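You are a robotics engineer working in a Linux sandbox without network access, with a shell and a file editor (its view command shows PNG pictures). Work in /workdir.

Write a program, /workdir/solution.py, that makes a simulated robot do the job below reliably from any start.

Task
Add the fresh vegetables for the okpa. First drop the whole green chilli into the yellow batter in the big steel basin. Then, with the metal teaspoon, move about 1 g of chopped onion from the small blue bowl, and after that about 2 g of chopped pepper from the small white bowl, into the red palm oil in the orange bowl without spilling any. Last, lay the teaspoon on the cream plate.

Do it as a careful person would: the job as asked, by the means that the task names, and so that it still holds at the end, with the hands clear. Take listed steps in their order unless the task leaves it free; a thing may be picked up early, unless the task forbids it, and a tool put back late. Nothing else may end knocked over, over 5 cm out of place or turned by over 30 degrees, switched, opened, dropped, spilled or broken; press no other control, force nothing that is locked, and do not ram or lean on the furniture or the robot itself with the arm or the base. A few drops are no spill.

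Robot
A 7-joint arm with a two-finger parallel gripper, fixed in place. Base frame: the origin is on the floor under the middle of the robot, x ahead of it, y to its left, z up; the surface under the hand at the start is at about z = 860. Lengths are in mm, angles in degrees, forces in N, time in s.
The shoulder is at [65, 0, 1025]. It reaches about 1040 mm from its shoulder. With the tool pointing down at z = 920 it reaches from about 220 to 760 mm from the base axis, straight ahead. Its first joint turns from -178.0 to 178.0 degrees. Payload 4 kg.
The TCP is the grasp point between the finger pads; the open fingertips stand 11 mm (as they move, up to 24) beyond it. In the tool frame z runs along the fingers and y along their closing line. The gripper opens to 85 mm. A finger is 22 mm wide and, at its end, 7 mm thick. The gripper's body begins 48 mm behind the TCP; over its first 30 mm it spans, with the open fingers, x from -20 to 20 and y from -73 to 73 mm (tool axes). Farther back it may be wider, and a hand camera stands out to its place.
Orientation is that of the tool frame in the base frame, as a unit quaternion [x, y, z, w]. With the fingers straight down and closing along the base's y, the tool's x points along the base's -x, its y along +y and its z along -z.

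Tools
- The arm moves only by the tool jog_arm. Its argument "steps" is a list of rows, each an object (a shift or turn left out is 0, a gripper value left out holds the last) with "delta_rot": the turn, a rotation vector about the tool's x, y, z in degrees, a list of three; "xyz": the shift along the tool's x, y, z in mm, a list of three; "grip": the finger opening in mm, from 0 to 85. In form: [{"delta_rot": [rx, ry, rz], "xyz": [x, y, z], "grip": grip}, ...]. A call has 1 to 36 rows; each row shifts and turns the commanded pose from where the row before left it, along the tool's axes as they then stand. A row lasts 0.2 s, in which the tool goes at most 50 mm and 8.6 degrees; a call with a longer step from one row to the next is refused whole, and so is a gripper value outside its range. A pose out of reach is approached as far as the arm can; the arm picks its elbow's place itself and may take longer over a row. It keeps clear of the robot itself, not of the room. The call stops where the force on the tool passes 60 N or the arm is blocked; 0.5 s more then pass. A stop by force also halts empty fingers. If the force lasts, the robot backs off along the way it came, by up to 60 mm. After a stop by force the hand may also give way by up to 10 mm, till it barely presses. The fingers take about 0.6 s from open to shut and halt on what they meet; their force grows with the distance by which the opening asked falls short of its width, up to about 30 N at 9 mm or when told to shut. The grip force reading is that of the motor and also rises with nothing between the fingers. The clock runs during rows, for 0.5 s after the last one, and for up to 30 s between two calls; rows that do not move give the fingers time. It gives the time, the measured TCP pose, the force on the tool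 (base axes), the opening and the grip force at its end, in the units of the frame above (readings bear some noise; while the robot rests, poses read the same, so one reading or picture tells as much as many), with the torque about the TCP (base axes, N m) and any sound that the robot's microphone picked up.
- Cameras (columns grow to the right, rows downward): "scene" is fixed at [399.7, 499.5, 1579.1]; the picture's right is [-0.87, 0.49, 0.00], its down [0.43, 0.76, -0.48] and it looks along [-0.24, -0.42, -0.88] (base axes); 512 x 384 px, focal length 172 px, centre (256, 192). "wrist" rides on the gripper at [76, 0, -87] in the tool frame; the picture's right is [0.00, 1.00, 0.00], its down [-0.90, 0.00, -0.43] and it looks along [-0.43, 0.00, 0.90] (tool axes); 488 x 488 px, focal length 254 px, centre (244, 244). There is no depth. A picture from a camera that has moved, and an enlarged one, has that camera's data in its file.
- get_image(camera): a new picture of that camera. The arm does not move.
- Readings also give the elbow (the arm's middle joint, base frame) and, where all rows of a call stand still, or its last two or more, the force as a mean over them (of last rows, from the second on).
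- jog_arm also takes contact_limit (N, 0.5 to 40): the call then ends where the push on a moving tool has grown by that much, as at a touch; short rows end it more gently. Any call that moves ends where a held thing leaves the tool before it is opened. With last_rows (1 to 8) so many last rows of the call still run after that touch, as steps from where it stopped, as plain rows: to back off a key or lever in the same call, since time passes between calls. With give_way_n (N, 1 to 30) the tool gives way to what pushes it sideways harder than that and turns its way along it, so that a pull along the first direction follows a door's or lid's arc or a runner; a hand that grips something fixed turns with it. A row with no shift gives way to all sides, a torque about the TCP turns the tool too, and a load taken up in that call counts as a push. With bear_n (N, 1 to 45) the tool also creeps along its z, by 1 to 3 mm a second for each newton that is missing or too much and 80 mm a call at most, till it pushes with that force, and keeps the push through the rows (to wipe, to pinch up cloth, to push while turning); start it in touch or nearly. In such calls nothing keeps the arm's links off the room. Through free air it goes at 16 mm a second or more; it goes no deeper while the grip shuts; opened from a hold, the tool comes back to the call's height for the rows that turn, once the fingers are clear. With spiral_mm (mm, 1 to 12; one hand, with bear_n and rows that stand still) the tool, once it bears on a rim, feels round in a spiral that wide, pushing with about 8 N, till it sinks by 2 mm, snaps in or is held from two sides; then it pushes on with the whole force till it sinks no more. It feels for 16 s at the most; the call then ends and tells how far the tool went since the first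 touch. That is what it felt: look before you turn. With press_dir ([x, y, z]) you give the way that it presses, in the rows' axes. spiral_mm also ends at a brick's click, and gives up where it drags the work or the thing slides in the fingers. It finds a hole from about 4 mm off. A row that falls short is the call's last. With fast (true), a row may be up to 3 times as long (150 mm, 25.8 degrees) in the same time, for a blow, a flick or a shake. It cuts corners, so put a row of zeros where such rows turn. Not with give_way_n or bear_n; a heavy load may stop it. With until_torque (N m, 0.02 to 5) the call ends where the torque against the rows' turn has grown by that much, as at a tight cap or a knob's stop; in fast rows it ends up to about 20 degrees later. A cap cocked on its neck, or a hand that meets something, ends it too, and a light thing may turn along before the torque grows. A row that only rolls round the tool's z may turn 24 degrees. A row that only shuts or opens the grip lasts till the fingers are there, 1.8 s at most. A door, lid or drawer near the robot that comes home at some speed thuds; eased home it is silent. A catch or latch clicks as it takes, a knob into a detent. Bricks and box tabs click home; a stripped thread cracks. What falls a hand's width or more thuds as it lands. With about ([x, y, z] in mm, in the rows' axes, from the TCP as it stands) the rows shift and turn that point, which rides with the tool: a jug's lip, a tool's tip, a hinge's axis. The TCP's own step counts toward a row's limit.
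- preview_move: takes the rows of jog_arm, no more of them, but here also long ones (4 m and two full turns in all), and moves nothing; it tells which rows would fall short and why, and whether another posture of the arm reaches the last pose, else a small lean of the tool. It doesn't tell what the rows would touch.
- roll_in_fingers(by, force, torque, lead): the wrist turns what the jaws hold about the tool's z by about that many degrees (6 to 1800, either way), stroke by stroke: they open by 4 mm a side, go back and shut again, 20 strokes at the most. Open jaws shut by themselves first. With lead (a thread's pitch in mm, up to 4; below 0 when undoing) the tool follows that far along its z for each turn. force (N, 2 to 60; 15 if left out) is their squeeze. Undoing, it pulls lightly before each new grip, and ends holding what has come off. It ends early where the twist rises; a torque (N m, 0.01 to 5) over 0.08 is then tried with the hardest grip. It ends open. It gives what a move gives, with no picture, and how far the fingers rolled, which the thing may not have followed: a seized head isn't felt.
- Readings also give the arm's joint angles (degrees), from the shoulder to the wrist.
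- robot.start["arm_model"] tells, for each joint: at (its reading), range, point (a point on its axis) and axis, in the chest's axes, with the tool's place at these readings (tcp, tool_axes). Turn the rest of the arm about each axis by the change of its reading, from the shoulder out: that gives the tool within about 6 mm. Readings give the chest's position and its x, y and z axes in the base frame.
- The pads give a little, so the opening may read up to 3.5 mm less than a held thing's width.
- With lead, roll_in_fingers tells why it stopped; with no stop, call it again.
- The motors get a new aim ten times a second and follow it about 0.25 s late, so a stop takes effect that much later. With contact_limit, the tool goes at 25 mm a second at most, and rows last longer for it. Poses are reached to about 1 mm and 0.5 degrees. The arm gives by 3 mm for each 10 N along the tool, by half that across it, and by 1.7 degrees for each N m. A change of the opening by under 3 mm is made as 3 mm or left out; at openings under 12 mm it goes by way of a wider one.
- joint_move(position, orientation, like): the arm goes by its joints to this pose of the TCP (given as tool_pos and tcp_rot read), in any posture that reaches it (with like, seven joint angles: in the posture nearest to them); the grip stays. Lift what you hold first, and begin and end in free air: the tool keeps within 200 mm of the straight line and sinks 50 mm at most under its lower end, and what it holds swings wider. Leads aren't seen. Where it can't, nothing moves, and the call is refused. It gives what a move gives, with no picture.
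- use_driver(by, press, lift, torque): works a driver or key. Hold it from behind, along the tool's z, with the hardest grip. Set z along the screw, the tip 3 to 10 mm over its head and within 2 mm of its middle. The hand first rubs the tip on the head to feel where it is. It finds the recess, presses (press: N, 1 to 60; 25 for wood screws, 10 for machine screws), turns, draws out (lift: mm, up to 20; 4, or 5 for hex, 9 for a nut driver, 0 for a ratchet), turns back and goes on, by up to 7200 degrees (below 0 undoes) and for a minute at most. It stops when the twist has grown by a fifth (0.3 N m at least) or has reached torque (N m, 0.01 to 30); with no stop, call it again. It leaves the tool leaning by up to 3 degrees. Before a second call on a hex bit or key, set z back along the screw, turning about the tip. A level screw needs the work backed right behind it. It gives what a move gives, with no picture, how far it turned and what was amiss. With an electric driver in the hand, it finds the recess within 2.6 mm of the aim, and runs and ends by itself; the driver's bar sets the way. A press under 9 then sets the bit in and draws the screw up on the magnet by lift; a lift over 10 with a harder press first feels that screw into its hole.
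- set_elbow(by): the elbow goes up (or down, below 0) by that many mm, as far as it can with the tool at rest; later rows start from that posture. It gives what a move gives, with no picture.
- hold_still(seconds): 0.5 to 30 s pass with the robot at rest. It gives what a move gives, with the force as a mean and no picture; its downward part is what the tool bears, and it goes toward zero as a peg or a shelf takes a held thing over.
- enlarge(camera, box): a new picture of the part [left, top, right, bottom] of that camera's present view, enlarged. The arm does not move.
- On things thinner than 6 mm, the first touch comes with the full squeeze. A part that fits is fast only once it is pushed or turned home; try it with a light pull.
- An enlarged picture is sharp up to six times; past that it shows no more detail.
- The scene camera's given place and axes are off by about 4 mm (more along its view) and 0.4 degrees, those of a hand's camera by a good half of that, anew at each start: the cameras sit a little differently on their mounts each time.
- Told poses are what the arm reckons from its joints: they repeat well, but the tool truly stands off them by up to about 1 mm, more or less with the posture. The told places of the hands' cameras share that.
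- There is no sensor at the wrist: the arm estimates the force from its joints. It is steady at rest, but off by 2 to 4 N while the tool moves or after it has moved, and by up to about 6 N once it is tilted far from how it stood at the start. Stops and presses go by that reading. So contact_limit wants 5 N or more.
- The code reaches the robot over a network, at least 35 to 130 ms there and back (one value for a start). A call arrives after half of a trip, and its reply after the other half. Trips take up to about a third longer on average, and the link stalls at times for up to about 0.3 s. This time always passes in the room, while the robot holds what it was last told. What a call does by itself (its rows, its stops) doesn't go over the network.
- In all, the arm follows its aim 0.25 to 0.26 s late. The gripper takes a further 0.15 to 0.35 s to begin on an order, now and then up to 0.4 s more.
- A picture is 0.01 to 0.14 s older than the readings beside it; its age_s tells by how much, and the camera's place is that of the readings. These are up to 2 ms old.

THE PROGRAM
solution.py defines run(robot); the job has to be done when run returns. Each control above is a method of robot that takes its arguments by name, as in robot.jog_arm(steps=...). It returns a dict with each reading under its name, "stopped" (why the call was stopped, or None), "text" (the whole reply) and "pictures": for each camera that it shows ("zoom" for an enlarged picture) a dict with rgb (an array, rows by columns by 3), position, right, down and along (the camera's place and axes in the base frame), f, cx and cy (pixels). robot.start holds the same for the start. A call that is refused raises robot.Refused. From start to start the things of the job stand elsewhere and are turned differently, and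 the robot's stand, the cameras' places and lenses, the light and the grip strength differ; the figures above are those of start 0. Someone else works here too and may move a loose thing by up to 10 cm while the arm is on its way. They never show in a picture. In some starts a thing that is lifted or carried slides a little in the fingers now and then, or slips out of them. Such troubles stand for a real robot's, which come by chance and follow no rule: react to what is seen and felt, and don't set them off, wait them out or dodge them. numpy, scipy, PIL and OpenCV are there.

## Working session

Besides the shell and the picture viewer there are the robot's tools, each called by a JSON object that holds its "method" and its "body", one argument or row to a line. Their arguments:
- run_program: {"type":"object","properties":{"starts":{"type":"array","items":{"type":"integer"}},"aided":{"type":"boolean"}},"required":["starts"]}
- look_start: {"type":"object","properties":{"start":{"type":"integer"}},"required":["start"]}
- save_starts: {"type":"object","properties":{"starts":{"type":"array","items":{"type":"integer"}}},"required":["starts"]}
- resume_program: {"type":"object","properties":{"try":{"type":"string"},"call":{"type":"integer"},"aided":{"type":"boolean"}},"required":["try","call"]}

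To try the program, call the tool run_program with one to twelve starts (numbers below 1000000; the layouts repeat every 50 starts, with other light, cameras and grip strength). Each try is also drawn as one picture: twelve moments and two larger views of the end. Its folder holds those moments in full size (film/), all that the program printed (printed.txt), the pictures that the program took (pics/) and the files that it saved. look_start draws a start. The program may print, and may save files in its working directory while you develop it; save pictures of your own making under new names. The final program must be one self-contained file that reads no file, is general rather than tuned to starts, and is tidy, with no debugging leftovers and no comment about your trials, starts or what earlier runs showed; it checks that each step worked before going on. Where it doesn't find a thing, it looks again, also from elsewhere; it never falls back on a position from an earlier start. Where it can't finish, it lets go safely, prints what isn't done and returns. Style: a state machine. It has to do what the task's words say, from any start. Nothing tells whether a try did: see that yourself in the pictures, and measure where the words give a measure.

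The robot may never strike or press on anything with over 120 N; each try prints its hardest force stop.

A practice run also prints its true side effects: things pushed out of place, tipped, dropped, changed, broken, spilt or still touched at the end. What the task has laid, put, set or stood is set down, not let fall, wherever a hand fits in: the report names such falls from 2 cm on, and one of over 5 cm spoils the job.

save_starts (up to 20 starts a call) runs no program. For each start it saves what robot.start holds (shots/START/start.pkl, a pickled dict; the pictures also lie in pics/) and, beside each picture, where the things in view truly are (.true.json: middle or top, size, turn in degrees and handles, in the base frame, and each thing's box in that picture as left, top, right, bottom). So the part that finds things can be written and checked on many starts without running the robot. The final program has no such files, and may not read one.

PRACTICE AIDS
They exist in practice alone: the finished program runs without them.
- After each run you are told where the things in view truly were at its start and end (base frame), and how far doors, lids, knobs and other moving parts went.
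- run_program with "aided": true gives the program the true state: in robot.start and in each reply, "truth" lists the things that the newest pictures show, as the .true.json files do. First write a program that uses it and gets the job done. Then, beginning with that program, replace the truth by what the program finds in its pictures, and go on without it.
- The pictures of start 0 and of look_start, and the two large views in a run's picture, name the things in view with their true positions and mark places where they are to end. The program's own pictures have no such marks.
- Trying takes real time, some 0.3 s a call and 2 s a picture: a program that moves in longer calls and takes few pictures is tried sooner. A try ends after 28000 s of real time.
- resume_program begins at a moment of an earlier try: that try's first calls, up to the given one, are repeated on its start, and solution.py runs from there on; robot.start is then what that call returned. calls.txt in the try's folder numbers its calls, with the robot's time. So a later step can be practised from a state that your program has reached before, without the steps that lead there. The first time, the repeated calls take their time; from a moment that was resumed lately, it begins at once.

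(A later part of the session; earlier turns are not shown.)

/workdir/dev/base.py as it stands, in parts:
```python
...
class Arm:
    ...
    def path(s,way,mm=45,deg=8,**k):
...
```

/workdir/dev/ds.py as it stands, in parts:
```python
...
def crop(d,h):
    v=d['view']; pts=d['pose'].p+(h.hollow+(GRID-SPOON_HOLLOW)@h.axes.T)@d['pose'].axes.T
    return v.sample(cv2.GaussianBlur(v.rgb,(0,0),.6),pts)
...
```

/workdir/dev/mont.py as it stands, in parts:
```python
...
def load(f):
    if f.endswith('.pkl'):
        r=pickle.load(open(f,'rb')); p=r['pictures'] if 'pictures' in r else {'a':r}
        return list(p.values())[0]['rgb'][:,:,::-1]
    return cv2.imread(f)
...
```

{"method": "run_program", "body": {
  "starts": [303236,336267,772910,139676,523006,26074,963104,417603,357230,217049]
}}

```text
start 303236: the program ran to its end; ended at 800 s after 775 calls; force stops 0; side effects: none; picture: runs/133_start303236/film.png
truly, at the start (base frame, mm): chilli pepper middle [463.0, 263.0, 866.0], turned 73.0 degrees; steel basin middle [772.0, -79.0, 910.0], turned -90.0 degrees; teaspoon middle [358.0, -61.0, 867.0], turned -148.0 degrees; blue bowl middle [306.0, 110.0, 884.0], turned -128.0 degrees; orange bowl middle [500.0, -240.0, 893.0], turned -90.0 degrees; white bowl middle [527.0, 24.0, 884.0], turned -165.0 degrees; cream plate middle [338.0, -520.0, 879.0], turned 70.0 degrees; kettle lid middle [697.0, -461.0, 1004.0], turned 71.0 degrees
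truly, at the end (base frame, mm): steel basin middle [772.0, -79.0, 910.0], turned -90.0 degrees; teaspoon middle [338.0, -520.0, 876.0], turned -110.0 degrees; blue bowl middle [306.0, 110.0, 884.0], turned -128.0 degrees; orange bowl middle [500.0, -240.0, 893.0], turned -90.0 degrees; white bowl middle [528.0, 24.0, 884.0], turned -165.0 degrees; cream plate middle [338.0, -520.0, 879.0], turned 70.0 degrees; kettle lid middle [697.0, -461.0, 1004.0], turned 71.0 degrees; pink spoon middle [370.0, -745.0, 867.0], turned -90.0 degrees; aluminium kettle middle [710.0, -422.0, 986.0], turned 71.0 degrees
POUR: no clear way was found
POUR: no clear way was found
onion: about 1.01 g of 1 g in the oil
pepper: about 1.97 g of 2 g in the oil
Done.

start 336267: the program ran to its end; ended at 717 s after 512 calls; force stops 0; side effects: none; picture: runs/133_start336267/film.png
truly, at the start (base frame, mm): chilli pepper middle [533.0, -212.0, 866.0], turned -69.0 degrees; steel basin middle [707.0, -607.0, 910.0], turned -129.0 degrees; teaspoon middle [90.0, -433.0, 867.0], turned 121.0 degrees; blue bowl middle [260.0, -223.0, 884.0], turned 123.0 degrees; orange bowl middle [219.0, -559.0, 893.0], turned -135.0 degrees; white bowl middle [344.0, -396.0, 884.0], turned -136.0 degrees; cream plate middle [14.0, -622.0, 879.0], turned -135.0 degrees
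truly, at the end (base frame, mm): steel basin middle [707.0, -607.0, 910.0], turned -129.0 degrees; teaspoon middle [15.0, -621.0, 877.0], turned -155.0 degrees; blue bowl middle [260.0, -223.0, 884.0], turned 123.0 degrees; orange bowl middle [219.0, -559.0, 893.0], turned -135.0 degrees; white bowl middle [344.0, -396.0, 884.0], turned -136.0 degrees; cream plate middle [15.0, -622.0, 879.0], turned -135.0 degrees; kettle lid middle [202.0, -854.0, 1004.0], turned 26.0 degrees; aluminium kettle middle [239.0, -836.0, 986.0], turned 26.0 degrees
truly, parts that move: blender speed dial turns from 0 (shut) to 80 (open) degrees: 0 at the start, 0 to 0 on the way, 0 at the end
onion: about 1.01 g of 1 g in the oil
pepper: about 2.09 g of 2 g in the oil
Done.

start 772910: the program ran to its end; ended at 718 s after 505 calls; force stops 0; side effects: none; picture: runs/133_start772910/film.png
truly, at the start (base frame, mm): chilli pepper middle [193.0, 629.0, 866.0], turned -51.0 degrees; steel basin middle [672.0, 561.0, 910.0], turned -45.0 degrees; teaspoon middle [315.0, 257.0, 867.0], turned 177.0 degrees; blue bowl middle [327.0, 515.0, 884.0], turned -57.0 degrees; orange bowl middle [594.0, 255.0, 893.0], turned -45.0 degrees; white bowl middle [468.0, 373.0, 884.0], turned 37.0 degrees; cream plate middle [655.0, -8.0, 879.0], turned 37.0 degrees; wooden stirring stick middle [35.0, 643.0, 866.0], turned -45.0 degrees
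truly, at the end (base frame, mm): steel basin middle [672.0, 561.0, 910.0], turned -45.0 degrees; teaspoon middle [655.0, -7.0, 876.0], turned -53.0 degrees; blue bowl middle [326.0, 516.0, 884.0], turned -58.0 degrees; orange bowl middle [594.0, 255.0, 893.0], turned -45.0 degrees; white bowl middle [468.0, 373.0, 884.0], turned 37.0 degrees; cream plate middle [655.0, -8.0, 879.0], turned 37.0 degrees; kettle lid middle [890.0, 238.0, 1004.0], turned 116.0 degrees; aluminium kettle middle [872.0, 275.0, 986.0], turned 116.0 degrees; pink spoon middle [859.0, -195.0, 867.0], turned -45.0 degrees
truly, parts that move: third counter drawer slides from 0 (shut) to 475 (open) mm: 0 at the start, 0 to 0 on the way, 0 at the end
onion: about 1.01 g of 1 g in the oil
pepper: about 1.97 g of 2 g in the oil
Done.

start 139676: the program ran to its end; ended at 331 s after 235 calls; force stops 0; side effects: none; picture: runs/133_start139676/film.png
truly, at the start (base frame, mm): chilli pepper middle [466.0, 275.0, 866.0], turned 141.0 degrees; steel basin middle [811.0, 10.0, 910.0], turned -79.0 degrees; teaspoon middle [296.0, -68.0, 867.0], turned -137.0 degrees; blue bowl middle [354.0, 96.0, 884.0], turned -34.0 degrees; orange bowl middle [500.0, -240.0, 893.0], turned -90.0 degrees; white bowl middle [531.0, -52.0, 884.0], turned 80.0 degrees; cream plate middle [363.0, -494.0, 879.0], turned -177.0 degrees
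truly, at the end (base frame, mm): steel basin middle [811.0, 10.0, 910.0], turned -79.0 degrees; teaspoon middle [363.0, -494.0, 878.0], turned -99.0 degrees; blue bowl middle [354.0, 96.0, 884.0], turned -34.0 degrees; orange bowl middle [500.0, -240.0, 893.0], turned -90.0 degrees; white bowl middle [531.0, -52.0, 884.0], turned 80.0 degrees; cream plate middle [363.0, -493.0, 879.0], turned -178.0 degrees; kettle lid middle [697.0, -461.0, 1004.0], turned 71.0 degrees; aluminium kettle middle [710.0, -422.0, 986.0], turned 71.0 degrees; pink spoon middle [370.0, -745.0, 867.0], turned -90.0 degrees
truly, parts that move: top counter drawer slides from 0 (shut) to 475 (open) mm: 0 at the start, 0 to 0 on the way, 0 at the end; second counter drawer slides from 0 (shut) to 475 (open) mm: 0 at the start, 0 to 0 on the way, 0 at the end; left counter cupboard door turns from 0 (shut) to 108 (open) degrees: 0 at the start, 0 to 0 on the way, 0 at the end
onion: about 1.01 g of 1 g in the oil
pepper: about 2.09 g of 2 g in the oil
Done.

start 523006: the program ran to its end; ended at 712 s after 510 calls; force stops 0; side effects: none; picture: runs/133_start523006/film.png
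truly, at the start (base frame, mm): chilli pepper middle [427.0, 581.0, 866.0], turned 98.0 degrees; steel basin middle [672.0, 491.0, 910.0], turned -45.0 degrees; teaspoon middle [209.0, 272.0, 867.0], turned 121.0 degrees; blue bowl middle [249.0, 546.0, 884.0], turned -128.0 degrees; orange bowl middle [594.0, 184.0, 893.0], turned -45.0 degrees; white bowl middle [438.0, 296.0, 884.0], turned 137.0 degrees; cream plate middle [698.0, -83.0, 879.0], turned 138.0 degrees; wooden stirring stick middle [35.0, 573.0, 866.0], turned -45.0 degrees
truly, at the end (base frame, mm): steel basin middle [672.0, 491.0, 910.0], turned -45.0 degrees; teaspoon middle [697.0, -81.0, 877.0], turned -59.0 degrees; blue bowl middle [251.0, 545.0, 884.0], turned -127.0 degrees; orange bowl middle [594.0, 184.0, 893.0], turned -45.0 degrees; white bowl middle [438.0, 296.0, 884.0], turned 138.0 degrees; cream plate middle [697.0, -82.0, 879.0], turned 138.0 degrees; kettle lid middle [890.0, 167.0, 1004.0], turned 116.0 degrees; aluminium kettle middle [872.0, 204.0, 986.0], turned 116.0 degrees; pink spoon middle [859.0, -265.0, 867.0], turned -45.0 degrees
truly, parts that move: blender speed dial turns from 0 (shut) to 80 (open) degrees: 0 at the start, 0 to 0 on the way, 0 at the end; top counter drawer slides from 0 (shut) to 475 (open) mm: 0 at the start, 0 to 0 on the way, 0 at the end
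PICK_SPOON: the teaspoon is no longer under the fingers
PICK_SPOON: stopped in row 4: the held thing left the tool; the commanded pose is now the measured one
onion: about 1.01 g of 1 g in the oil
pepper: about 1.97 g of 2 g in the oil
Done.

start 26074: the program ran to its end; ended at 381 s after 252 calls; force stops 0; side effects: teaspoon on the floor; picture: runs/133_start26074/film.png
truly, at the start (base frame, mm): chilli pepper middle [288.0, 504.0, 866.0], turned -72.0 degrees; steel basin middle [612.0, 685.0, 910.0], turned 139.0 degrees; teaspoon middle [447.0, 19.0, 867.0], turned -7.0 degrees; blue bowl middle [193.0, 299.0, 884.0], turned -113.0 degrees; orange bowl middle [559.0, 219.0, 893.0], turned -45.0 degrees; white bowl middle [431.0, 409.0, 884.0], turned 80.0 degrees; cream plate middle [607.0, -80.0, 879.0], turned -43.0 degrees
truly, at the end (base frame, mm): steel basin middle [612.0, 685.0, 910.0], turned 139.0 degrees; teaspoon middle [209.0, -387.0, 7.0], turned 33.0 degrees; blue bowl middle [193.0, 299.0, 884.0], turned -113.0 degrees; orange bowl middle [559.0, 219.0, 893.0], turned -45.0 degrees; white bowl middle [431.0, 409.0, 884.0], turned 80.0 degrees; cream plate middle [607.0, -80.0, 879.0], turned -43.0 degrees; kettle lid middle [854.0, 203.0, 1004.0], turned 116.0 degrees; aluminium kettle middle [836.0, 239.0, 986.0], turned 116.0 degrees
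SCOOP: stopped in row 13: the held thing left the tool; the commanded pose is now the measured one
PICK_SPOON: the teaspoon was not found
onion: about 0.14 g of 1 g in the oil
pepper: about 0.00 g of 2 g in the oil
Not done: the onion is not all in the oil; the pepper is not all in the oil; the teaspoon was not seen on the plate

start 963104: the program ran to its end; ended at 503 s after 341 calls; force stops 0; side effects: none; picture: runs/133_start963104/film.png
truly, at the start (base frame, mm): chilli pepper middle [449.0, 601.0, 866.0], turned -51.0 degrees; steel basin middle [672.0, 491.0, 910.0], turned -45.0 degrees; teaspoon middle [347.0, 168.0, 867.0], turned -41.0 degrees; blue bowl middle [336.0, 404.0, 884.0], turned -122.0 degrees; orange bowl middle [594.0, 184.0, 893.0], turned -45.0 degrees; white bowl middle [450.0, 304.0, 884.0], turned -143.0 degrees; cream plate middle [691.0, -111.0, 879.0], turned 97.0 degrees
truly, at the end (base frame, mm): steel basin middle [672.0, 491.0, 910.0], turned -45.0 degrees; teaspoon middle [691.0, -111.0, 876.0], turned -61.0 degrees; blue bowl middle [336.0, 404.0, 884.0], turned -122.0 degrees; orange bowl middle [594.0, 184.0, 893.0], turned -45.0 degrees; white bowl middle [450.0, 304.0, 884.0], turned -143.0 degrees; cream plate middle [691.0, -111.0, 879.0], turned 97.0 degrees; kettle lid middle [889.0, 167.0, 1004.0], turned 116.0 degrees; pink spoon middle [859.0, -265.0, 867.0], turned -45.0 degrees; aluminium kettle middle [871.0, 204.0, 986.0], turned 116.0 degrees
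truly, parts that move: blender speed dial turns from 0 (shut) to 80 (open) degrees: 0 at the start, 0 to 0 on the way, 0 at the end
onion: about 1.01 g of 1 g in the oil
pepper: about 1.97 g of 2 g in the oil
Done.

start 417603: the program ran to its end; ended at 428 s after 299 calls; force stops 0; side effects: none; picture: runs/133_start417603/film.png
truly, at the start (base frame, mm): chilli pepper middle [305.0, 367.0, 866.0], turned -62.0 degrees; steel basin middle [672.0, 491.0, 910.0], turned -45.0 degrees; teaspoon middle [515.0, 8.0, 867.0], turned -125.0 degrees; blue bowl middle [261.0, 533.0, 884.0], turned 135.0 degrees; orange bowl middle [594.0, 184.0, 893.0], turned -45.0 degrees; white bowl middle [421.0, 289.0, 884.0], turned 43.0 degrees; cream plate middle [677.0, -109.0, 879.0], turned 150.0 degrees; wooden stirring stick middle [35.0, 573.0, 866.0], turned -45.0 degrees
truly, at the end (base frame, mm): steel basin middle [672.0, 491.0, 910.0], turned -45.0 degrees; teaspoon middle [677.0, -107.0, 877.0], turned -58.0 degrees; blue bowl middle [262.0, 533.0, 884.0], turned 134.0 degrees; orange bowl middle [594.0, 184.0, 893.0], turned -45.0 degrees; white bowl middle [421.0, 289.0, 884.0], turned 44.0 degrees; cream plate middle [677.0, -109.0, 879.0], turned 150.0 degrees; kettle lid middle [889.0, 167.0, 1004.0], turned 116.0 degrees; aluminium kettle middle [871.0, 204.0, 986.0], turned 116.0 degrees; pink spoon middle [859.0, -265.0, 867.0], turned -45.0 degrees
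truly, parts that move: blender speed dial turns from 0 (shut) to 80 (open) degrees: 0 at the start, 0 to 0 on the way, 0 at the end
onion: about 1.01 g of 1 g in the oil
pepper: about 1.97 g of 2 g in the oil
Done.

start 357230: the program ran to its end; ended at 398 s after 430 calls; force stops 0; side effects: none; picture: runs/133_start357230/film.png
truly, at the start (base frame, mm): chilli pepper middle [481.0, 248.0, 866.0], turned 166.0 degrees; steel basin middle [808.0, 28.0, 910.0], turned -73.0 degrees; teaspoon middle [327.0, -24.0, 867.0], turned 179.0 degrees; blue bowl middle [279.0, 66.0, 884.0], turned -92.0 degrees; orange bowl middle [450.0, -240.0, 893.0], turned -90.0 degrees; white bowl middle [495.0, -45.0, 884.0], turned 88.0 degrees; cream plate middle [296.0, -512.0, 879.0], turned 139.0 degrees
truly, at the end (base frame, mm): steel basin middle [808.0, 28.0, 910.0], turned -73.0 degrees; teaspoon middle [296.0, -509.0, 876.0], turned -110.0 degrees; blue bowl middle [280.0, 65.0, 884.0], turned -92.0 degrees; orange bowl middle [450.0, -240.0, 893.0], turned -90.0 degrees; white bowl middle [495.0, -46.0, 884.0], turned 88.0 degrees; cream plate middle [296.0, -512.0, 879.0], turned 139.0 degrees; kettle lid middle [647.0, -461.0, 1004.0], turned 71.0 degrees; pink spoon middle [320.0, -745.0, 867.0], turned -90.0 degrees; aluminium kettle middle [660.0, -422.0, 986.0], turned 71.0 degrees
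truly, parts that move: top counter drawer slides from 0 (shut) to 475 (open) mm: 0 at the start, 0 to 0 on the way, 0 at the end; second counter drawer slides from 0 (shut) to 475 (open) mm: 0 at the start, 0 to 0 on the way, 0 at the end; blender speed dial turns from 0 (shut) to 80 (open) degrees: 0 at the start, 0 to 0 on the way, 0 at the end
POUR: no clear way was found
onion: about 1.01 g of 1 g in the oil
pepper: about 1.97 g of 2 g in the oil
Done.

start 217049: the program ran to its end; ended at 579 s after 403 calls; force stops 0; side effects: none; picture: runs/133_start217049/film.png
truly, at the start (base frame, mm): chilli pepper middle [197.0, 649.0, 866.0], turned 55.0 degrees; steel basin middle [605.0, 620.0, 910.0], turned -129.0 degrees; teaspoon middle [279.0, 249.0, 867.0], turned 26.0 degrees; blue bowl middle [284.0, 513.0, 884.0], turned -82.0 degrees; orange bowl middle [515.0, 102.0, 893.0], turned -147.0 degrees; white bowl middle [467.0, 406.0, 884.0], turned -47.0 degrees; cream plate middle [710.0, -52.0, 879.0], turned -133.0 degrees; wooden stirring stick middle [0.0, 608.0, 866.0], turned -45.0 degrees
truly, at the end (base frame, mm): steel basin middle [605.0, 620.0, 910.0], turned -129.0 degrees; teaspoon middle [710.0, -53.0, 877.0], turned 86.0 degrees; blue bowl middle [284.0, 513.0, 884.0], turned -82.0 degrees; orange bowl middle [515.0, 102.0, 893.0], turned -147.0 degrees; white bowl middle [466.0, 407.0, 884.0], turned -47.0 degrees; cream plate middle [710.0, -52.0, 879.0], turned -133.0 degrees; pink spoon middle [824.0, -230.0, 867.0], turned -45.0 degrees; kettle lid middle [854.0, 203.0, 1004.0], turned 116.0 degrees; aluminium kettle middle [836.0, 239.0, 986.0], turned 116.0 degrees
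truly, parts that move: blender speed dial turns from 0 (shut) to 80 (open) degrees: 0 at the start, 0 to 0 on the way, 0 at the end
PICK_SPOON: stopped in row 5: the held thing left the tool; the commanded pose is now the measured one
onion: about 1.01 g of 1 g in the oil
pepper: about 1.97 g of 2 g in the oil
Done.
```

```bash
cd /workdir && cmp solution.py dev/final_candidate4.py && echo same; ls runs/133_start26074 runs/133_start26074/film; cat runs/133_start26074/printed.txt; grep -n "left the tool" runs/133_start26074/calls.txt | cut -c1-300; python3 -c "
from PIL import Image
print(Image.open('runs/133_start26074/film.png').size)"; grep -nE "open\(|pickle|truth|trace|hook" solution.py | head
```

```text
same
runs/133_start26074:
calls.txt
film
film.png
pics
printed.txt
solution.py

runs/133_start26074/film:
00_0s.png
01_22s.png
02_55s.png
03_78s.png
04_99s.png
05_124s.png
06_151s.png
07_187s.png
08_222s.png
09_280s.png
10_331s.png
11_381s.png
SCOOP: stopped in row 13: the held thing left the tool; the commanded pose is now the measured one
PICK_SPOON: the teaspoon was not found
onion: about 0.14 g of 1 g in the oil
pepper: about 0.00 g of 2 g in the oil
Not done: the onion is not all in the oil; the pepper is not all in the oil; the teaspoon was not seen on the plate
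(1280, 1000)
1210:        if may_nudge and self.way_into_the_open(place, yaw, 0).any():
1286:        shift = self.way_into_the_open(place, yaw, 8)
1335:    def way_into_the_open(self, place, yaw, spare):
```

View /workdir/runs/133_start26074/film.png

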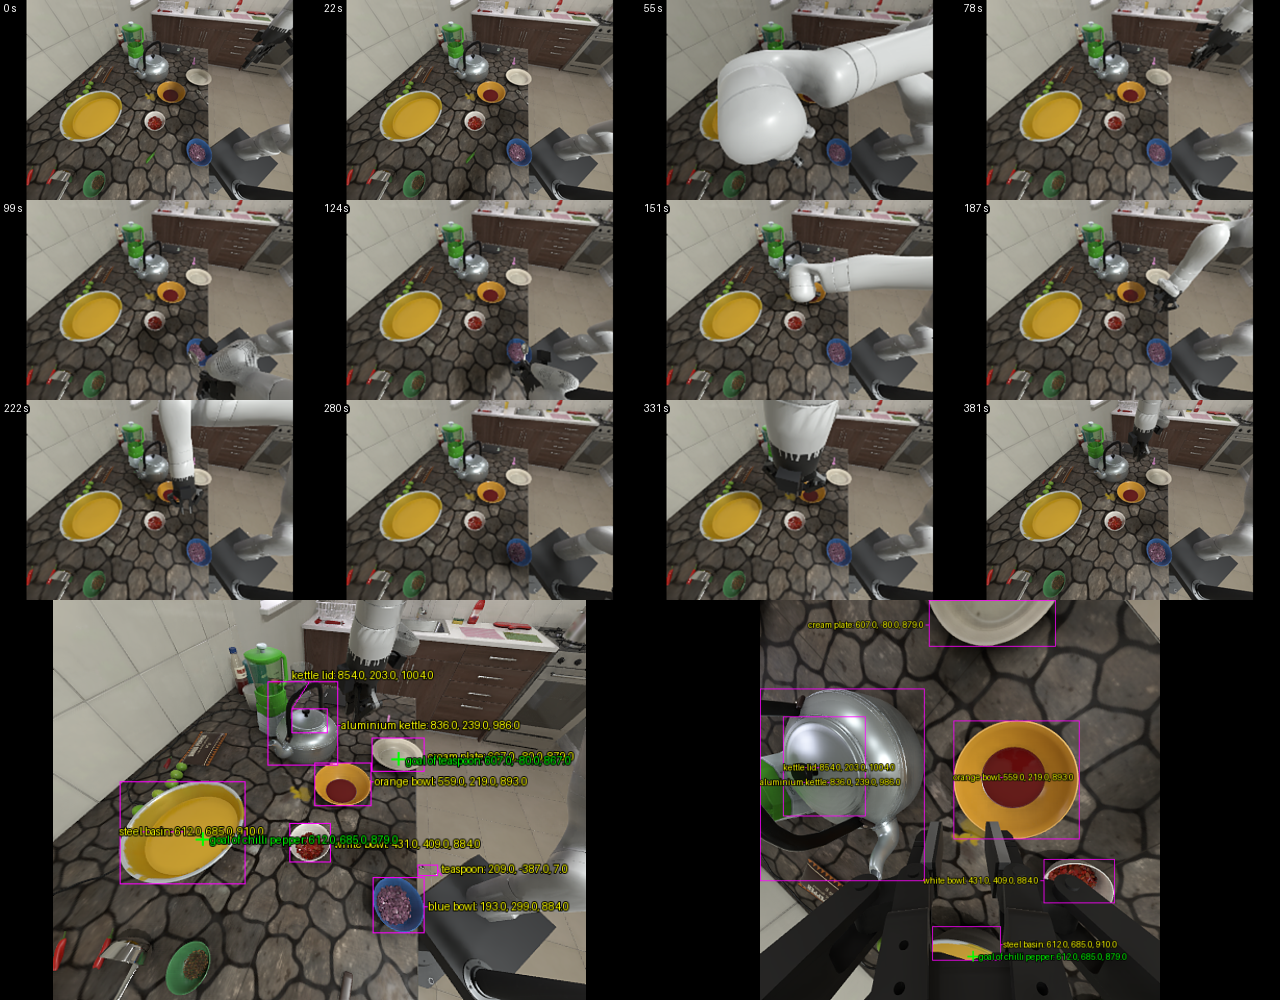

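```bash
cd /workdir && awk '{print substr($0,1,170)}' runs/133_start26074/calls.txt | sed -n '95,135p'; python3 - <<'E'
from PIL import Image, ImageDraw
S=[303236,336267,772910,139676,523006,963104,417603,357230,217049]
for k,grp in enumerate([S[:3],S[3:6],S[6:]]):
    M=Image.new('RGB',(1280,1200))
    for i,s in enumerate(grp):
        im=Image.open(f'runs/133_start{s}/film.png').crop((0,600,1280,1000)).convert('RGB')
        ImageDraw.Draw(im).text((2,2),str(s),fill='white')
        M.paste(im,(0,400*i))
    M.save(f'pics/end133_{k}.png')
E
```

```text
95 140.7 s jog_arm
96 140.7 s get_image
97 141.1 s enlarge
98 143.5 s jog_arm
99 143.5 s get_image
100 144.0 s enlarge
101 144.2 s preview_move
102 150.7 s jog_arm
103 151.8 s jog_arm
104 151.9 s get_image
105 156.2 s jog_arm
106 159.0 s jog_arm
107 159.0 s get_image
108 159.4 s enlarge
109 159.5 s preview_move
110 162.3 s jog_arm
111 163.7 s jog_arm
112 163.7 s get_image
113 165.6 s jog_arm
114 166.9 s jog_arm
115 168.2 s jog_arm
116 169.4 s jog_arm
117 170.3 s jog_arm
118 170.5 s preview_move
119 172.1 s jog_arm
120 172.1 s enlarge
121 173.0 s preview_move
122 174.6 s jog_arm
123 175.5 s jog_arm
124 175.6 s get_image
125 177.6 s jog_arm
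126 178.9 s jog_arm
127 180.8 s jog_arm
128 180.9 s get_image
129 181.4 s preview_move
130 184.4 s jog_arm
131 185.9 s hold_still
132 187.2 s jog_arm
133 188.6 s jog_arm
134 189.3 s jog_arm
135 190.8 s jog_arm
```

View /workdir/pics/end133_0.png

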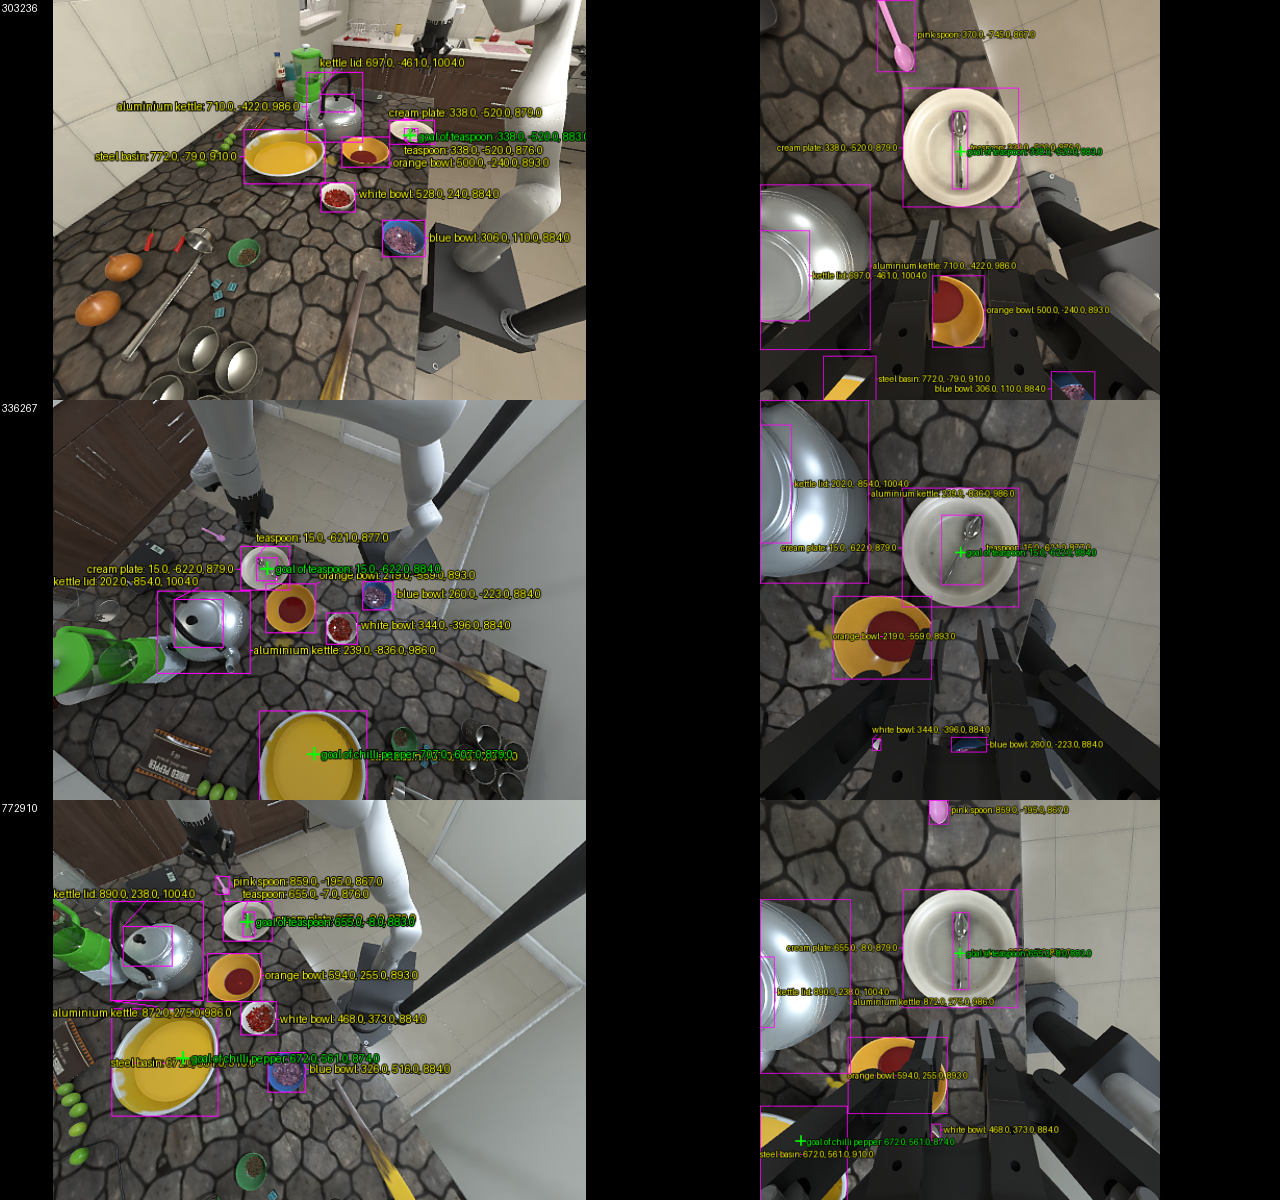

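View /workdir/pics/end133_1.png

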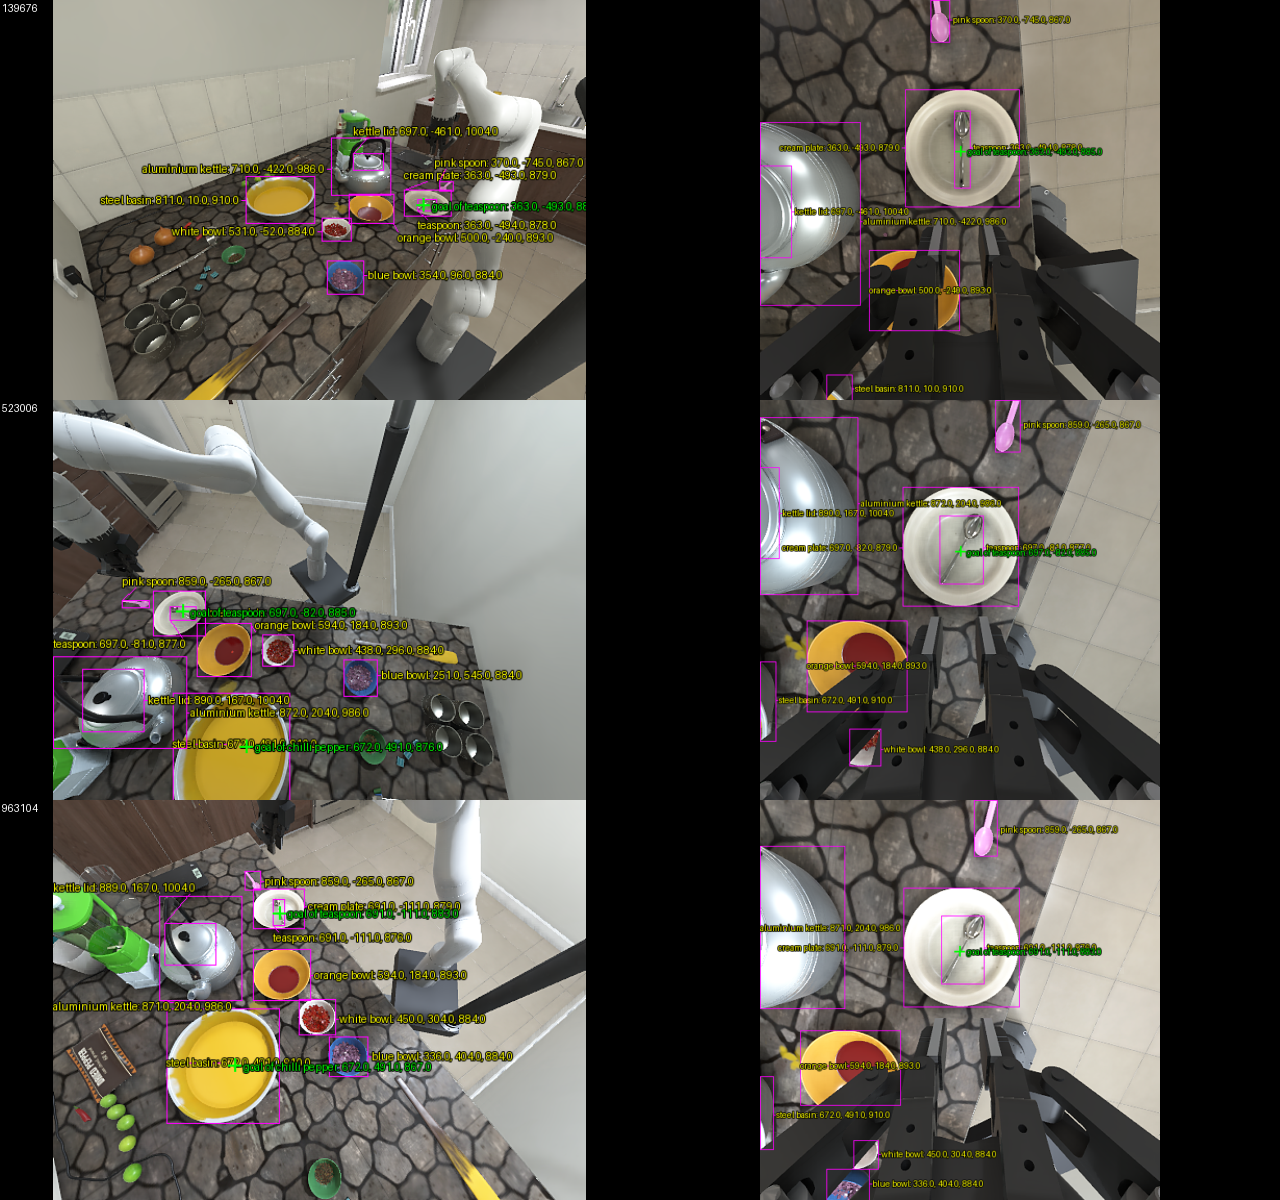

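View /workdir/pics/end133_2.png

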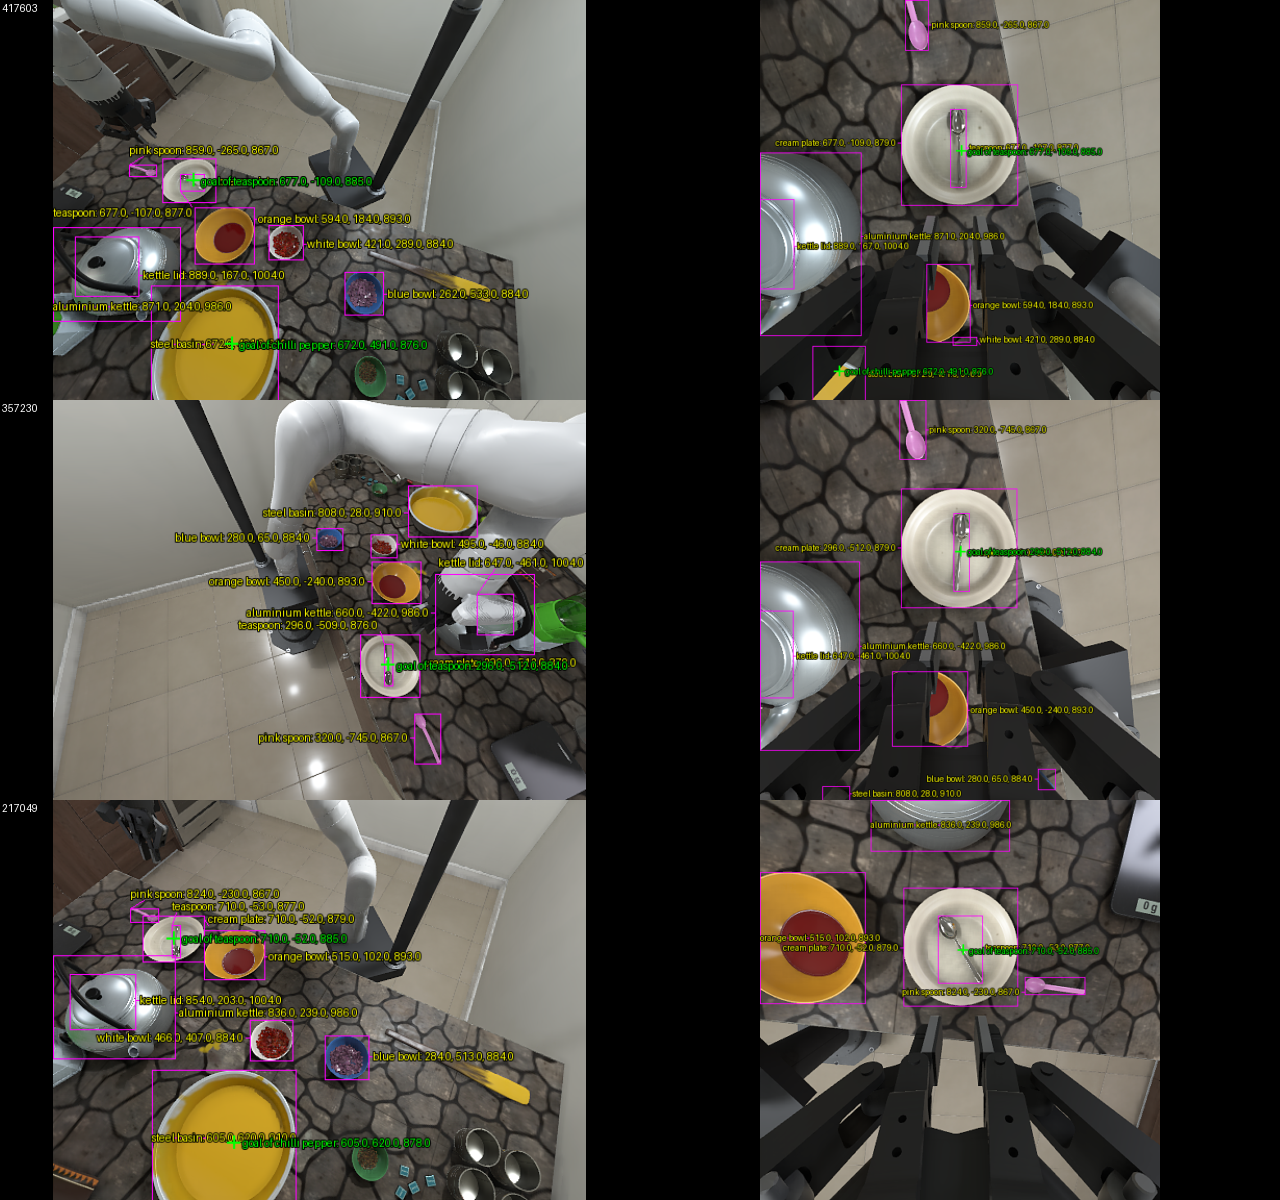

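```bash
cd /workdir && grep -n "def pour" -A48 solution.py | head -110; ls runs/133_start26074/pics | sed -n '30,70p' | tr '\n' ' '; python3 - <<'E'
import json,glob,os
for f in sorted(glob.glob('runs/133_start26074/pics/*wrist.json'))[10:30]:
    d=json.load(open(f)); print(os.path.basename(f), d.get('position'), d.get('t'))
E
```

```text
1473:    def pour(self):
1474-        return self.tip_out(OIL_BOWL)
1475-
1476-    def put_back(self):
1477-        return self.tip_out(self.source)
1478-
1479-    def recount(self):
1480-        """See what is still on the spoon after a tipping."""
1481-        seen, _ = self.pieces_on_spoon()
1482-        self.unload(self.tipped_into, max(round(seen), int(seen > TRACE)))
1483-        if not self.load or self.tippings > 6:
1484-            self.stuck = max(self.stuck + seen, 0)
1485-            self.load = self.tippings = 0
1486-        return self.due()
1487-
1488-    def unload(self, dish, left):
1489-        """Note that the load has gone into a dish, but for so many pieces."""
1490-        if dish is OIL_BOWL:
1491-            self.added[self.source] += (self.load or 0) - left
1492-        self.load, self.tipped_into = left, None
1493-
1494-    def next_portion(self):
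1495-        self.portions.pop(0)
1496-        self.tracks = []
1497-        return self.due()
1498-
1499-    # ---- letting go
1500-
1501-    def release(self, down):
1502-        """Lower what is held to that pose, let go of it and draw the hand away."""
1503-        arm = self.arm
1504-        arm.lower(down.raised(max(TABLE + 0.7 - down.point(HEEL)[2], 0)))
1505-        arm.grip(arm.width + 14)
1506-        self.held = None
1507-        self.planner.carry(None)
1508-        arm.move(arm.pose.raised(30), mm=10)
1509-        arm.move(arm.pose.raised(90))
1510-
1511-    def set_down(self):
1512-        """Put what is held back where it lay, so that it can be taken afresh."""
1513-        arm = self.arm
1514-        place, yaw = self.homes[self.held]
1515-
1516-        def down(yaw):
1517-            if self.held is Thing.CHILLI:
1518-                return tipped(FINGERTIP, above(place, 8), yaw, 0, arm.azimuth(place),
1519-                              32 * ramp(arm.radius(place), 640, 840))
1520-            return self.spoon_poses(place, [(SPOON_TIP[0], SPOON_TIP[2] + 2, 0)], yaw)[0]
1521-
048_wrist.png 051_wrist.json 051_wrist.png 062_zoom.json 062_zoom.png 066_wrist.json 066_wrist.png 071_wrist.json 071_wrist.png 076_wrist.json 076_wrist.png 084_wrist.json 084_wrist.png 088_wrist.json 088_wrist.png 089_zoom.json 089_zoom.png 092_wrist.json 092_wrist.png 093_zoom.json 093_zoom.png 097_wrist.json 097_wrist.png 101_wrist.json 101_wrist.png 102_zoom.json 102_zoom.png 105_wrist.json 105_wrist.png 106_zoom.json 106_zoom.png 111_wrist.json 111_wrist.png 115_wrist.json 115_wrist.png 116_zoom.json 116_zoom.png 118_wrist.json 118_wrist.png 119_zoom.json 119_zoom.png 076_wrist.json [173.6, 302.7, 1056.3] None
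084_wrist.json [170.4, 300.1, 1061.4] None
088_wrist.json [159.9, 301.5, 1077.2] None
092_wrist.json [154.8, 303.4, 1099.0] None
097_wrist.json [177.8, 314.2, 1060.3] None
101_wrist.json [170.3, 323.5, 1076.3] None
105_wrist.json [164.6, 327.8, 1099.4] None
111_wrist.json [205.7, 273.1, 1061.4] None
115_wrist.json [211.1, 265.0, 1076.0] None
118_wrist.json [213.9, 261.1, 1098.7] None
124_wrist.json [535.9, 242.5, 1076.3] None
128_wrist.json [548.0, 232.8, 1101.9] None
133_wrist.json [485.9, 13.4, 1020.3] None
146_wrist.json [491.7, 13.4, 1017.4] None
151_wrist.json [491.4, 13.2, 1106.6] None
165_wrist.json [399.7, 133.2, 1209.5] None
170_wrist.json [307.9, 266.7, 1209.3] None
186_wrist.json [286.5, 152.3, 1211.3] None
191_wrist.json [420.0, 245.4, 1209.0] None
204_wrist.json [403.3, 127.0, 1270.8] None
```

```bash
cd /workdir && grep -n "def tip_out" -A32 solution.py; awk '{print substr($0,1,100)}' runs/133_start26074/calls.txt | sed -n '135,165p' | tr '\n' ';'; python3 - <<'E'
from PIL import Image, ImageDraw
M=Image.new('RGB',(488*3,488*2))
for i,n in enumerate([124,128,133,146,151,165]):
    im=Image.open(f'runs/133_start26074/pics/{n}_wrist.png').convert('RGB')
    ImageDraw.Draw(im).text((3,3),str(n),fill='yellow')
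    M.paste(im,(488*(i%3),488*(i//3)))
M.save('pics/drop26074.png')
E
```

```text
1463:    def tip_out(self, dish):
1464-        ways = [((15, 115, CARRY_PITCH), *way, (15, 115, 0)) for way in self.emptyings(dish)]
1465-        way = self.approach(dish, lambda yaw: enumerate(ways))
1466-        if way:
1467-            self.tipped_into = dish
1468-            self.steer(dish, way[:3], mm=15, deg=5)
1469-            self.steer(dish, way[3:])
1470-            self.tippings += 1
1471-        return self.due()
1472-
1473-    def pour(self):
1474-        return self.tip_out(OIL_BOWL)
1475-
1476-    def put_back(self):
1477-        return self.tip_out(self.source)
1478-
1479-    def recount(self):
1480-        """See what is still on the spoon after a tipping."""
1481-        seen, _ = self.pieces_on_spoon()
1482-        self.unload(self.tipped_into, max(round(seen), int(seen > TRACE)))
1483-        if not self.load or self.tippings > 6:
1484-            self.stuck = max(self.stuck + seen, 0)
1485-            self.load = self.tippings = 0
1486-        return self.due()
1487-
1488-    def unload(self, dish, left):
1489-        """Note that the load has gone into a dish, but for so many pieces."""
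1490-        if dish is OIL_BOWL:
1491-            self.added[self.source] += (self.load or 0) - left
1492-        self.load, self.tipped_into = left, None
1493-
1494-    def next_portion(self):
1495-        self.portions.pop(0)
135 190.8 s jog_arm;136 190.9 s preview_move;137 192.2 s jog_arm;138 192.2 s enlarge;139 193.2 s preview_move;140 194.6 s jog_arm;141 194.6 s get_image;142 194.6 s enlarge;143 194.7 s preview_move;144 197.1 s jog_arm;145 197.2 s get_image;146 197.2 s enlarge;147 205.1 s preview_move;148 209.8 s jog_arm;149 214.6 s jog_arm;150 214.6 s enlarge;151 215.5 s preview_move;152 218.5 s jog_arm;153 218.5 s enlarge;154 219.4 s preview_move;155 221.9 s jog_arm;156 222.0 s enlarge;157 230.2 s preview_move;158 232.2 s jog_arm;159 232.2 s get_image;160 232.3 s enlarge;161 232.3 s preview_move;162 234.0 s jog_arm;163 234.1 s get_image;164 234.1 s enlarge;165 241.5 s preview_move;
```

View /workdir/pics/drop26074.png

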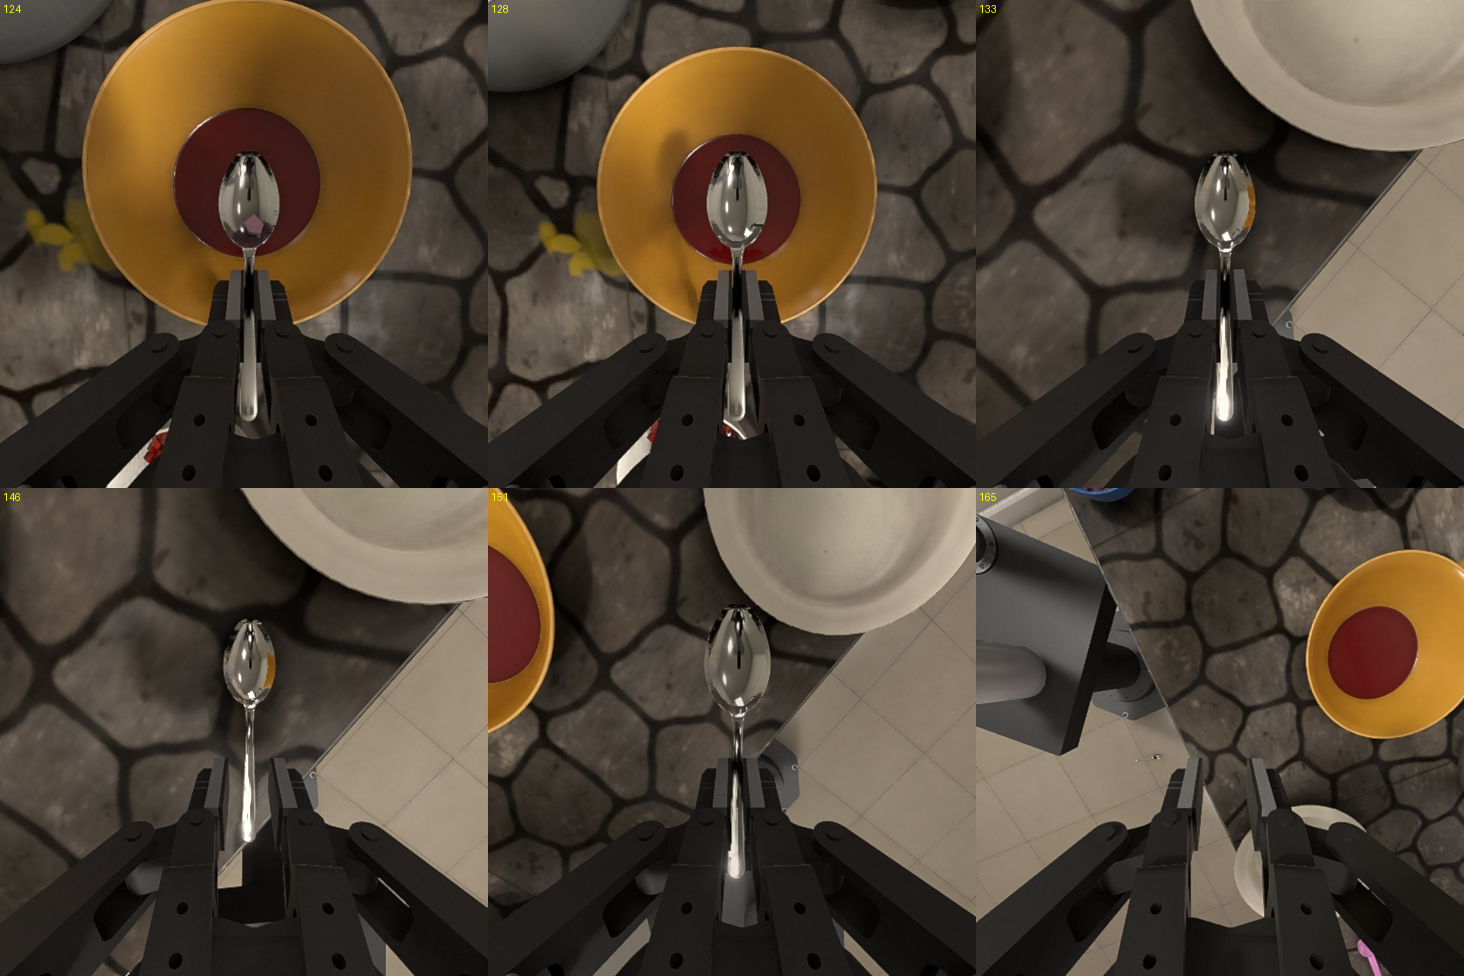

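```bash
cd /workdir && cmp solution.py runs/133_start217049/solution.py && echo "solution.py is the version that was tried"
```

```text
solution.py is the version that was tried
```

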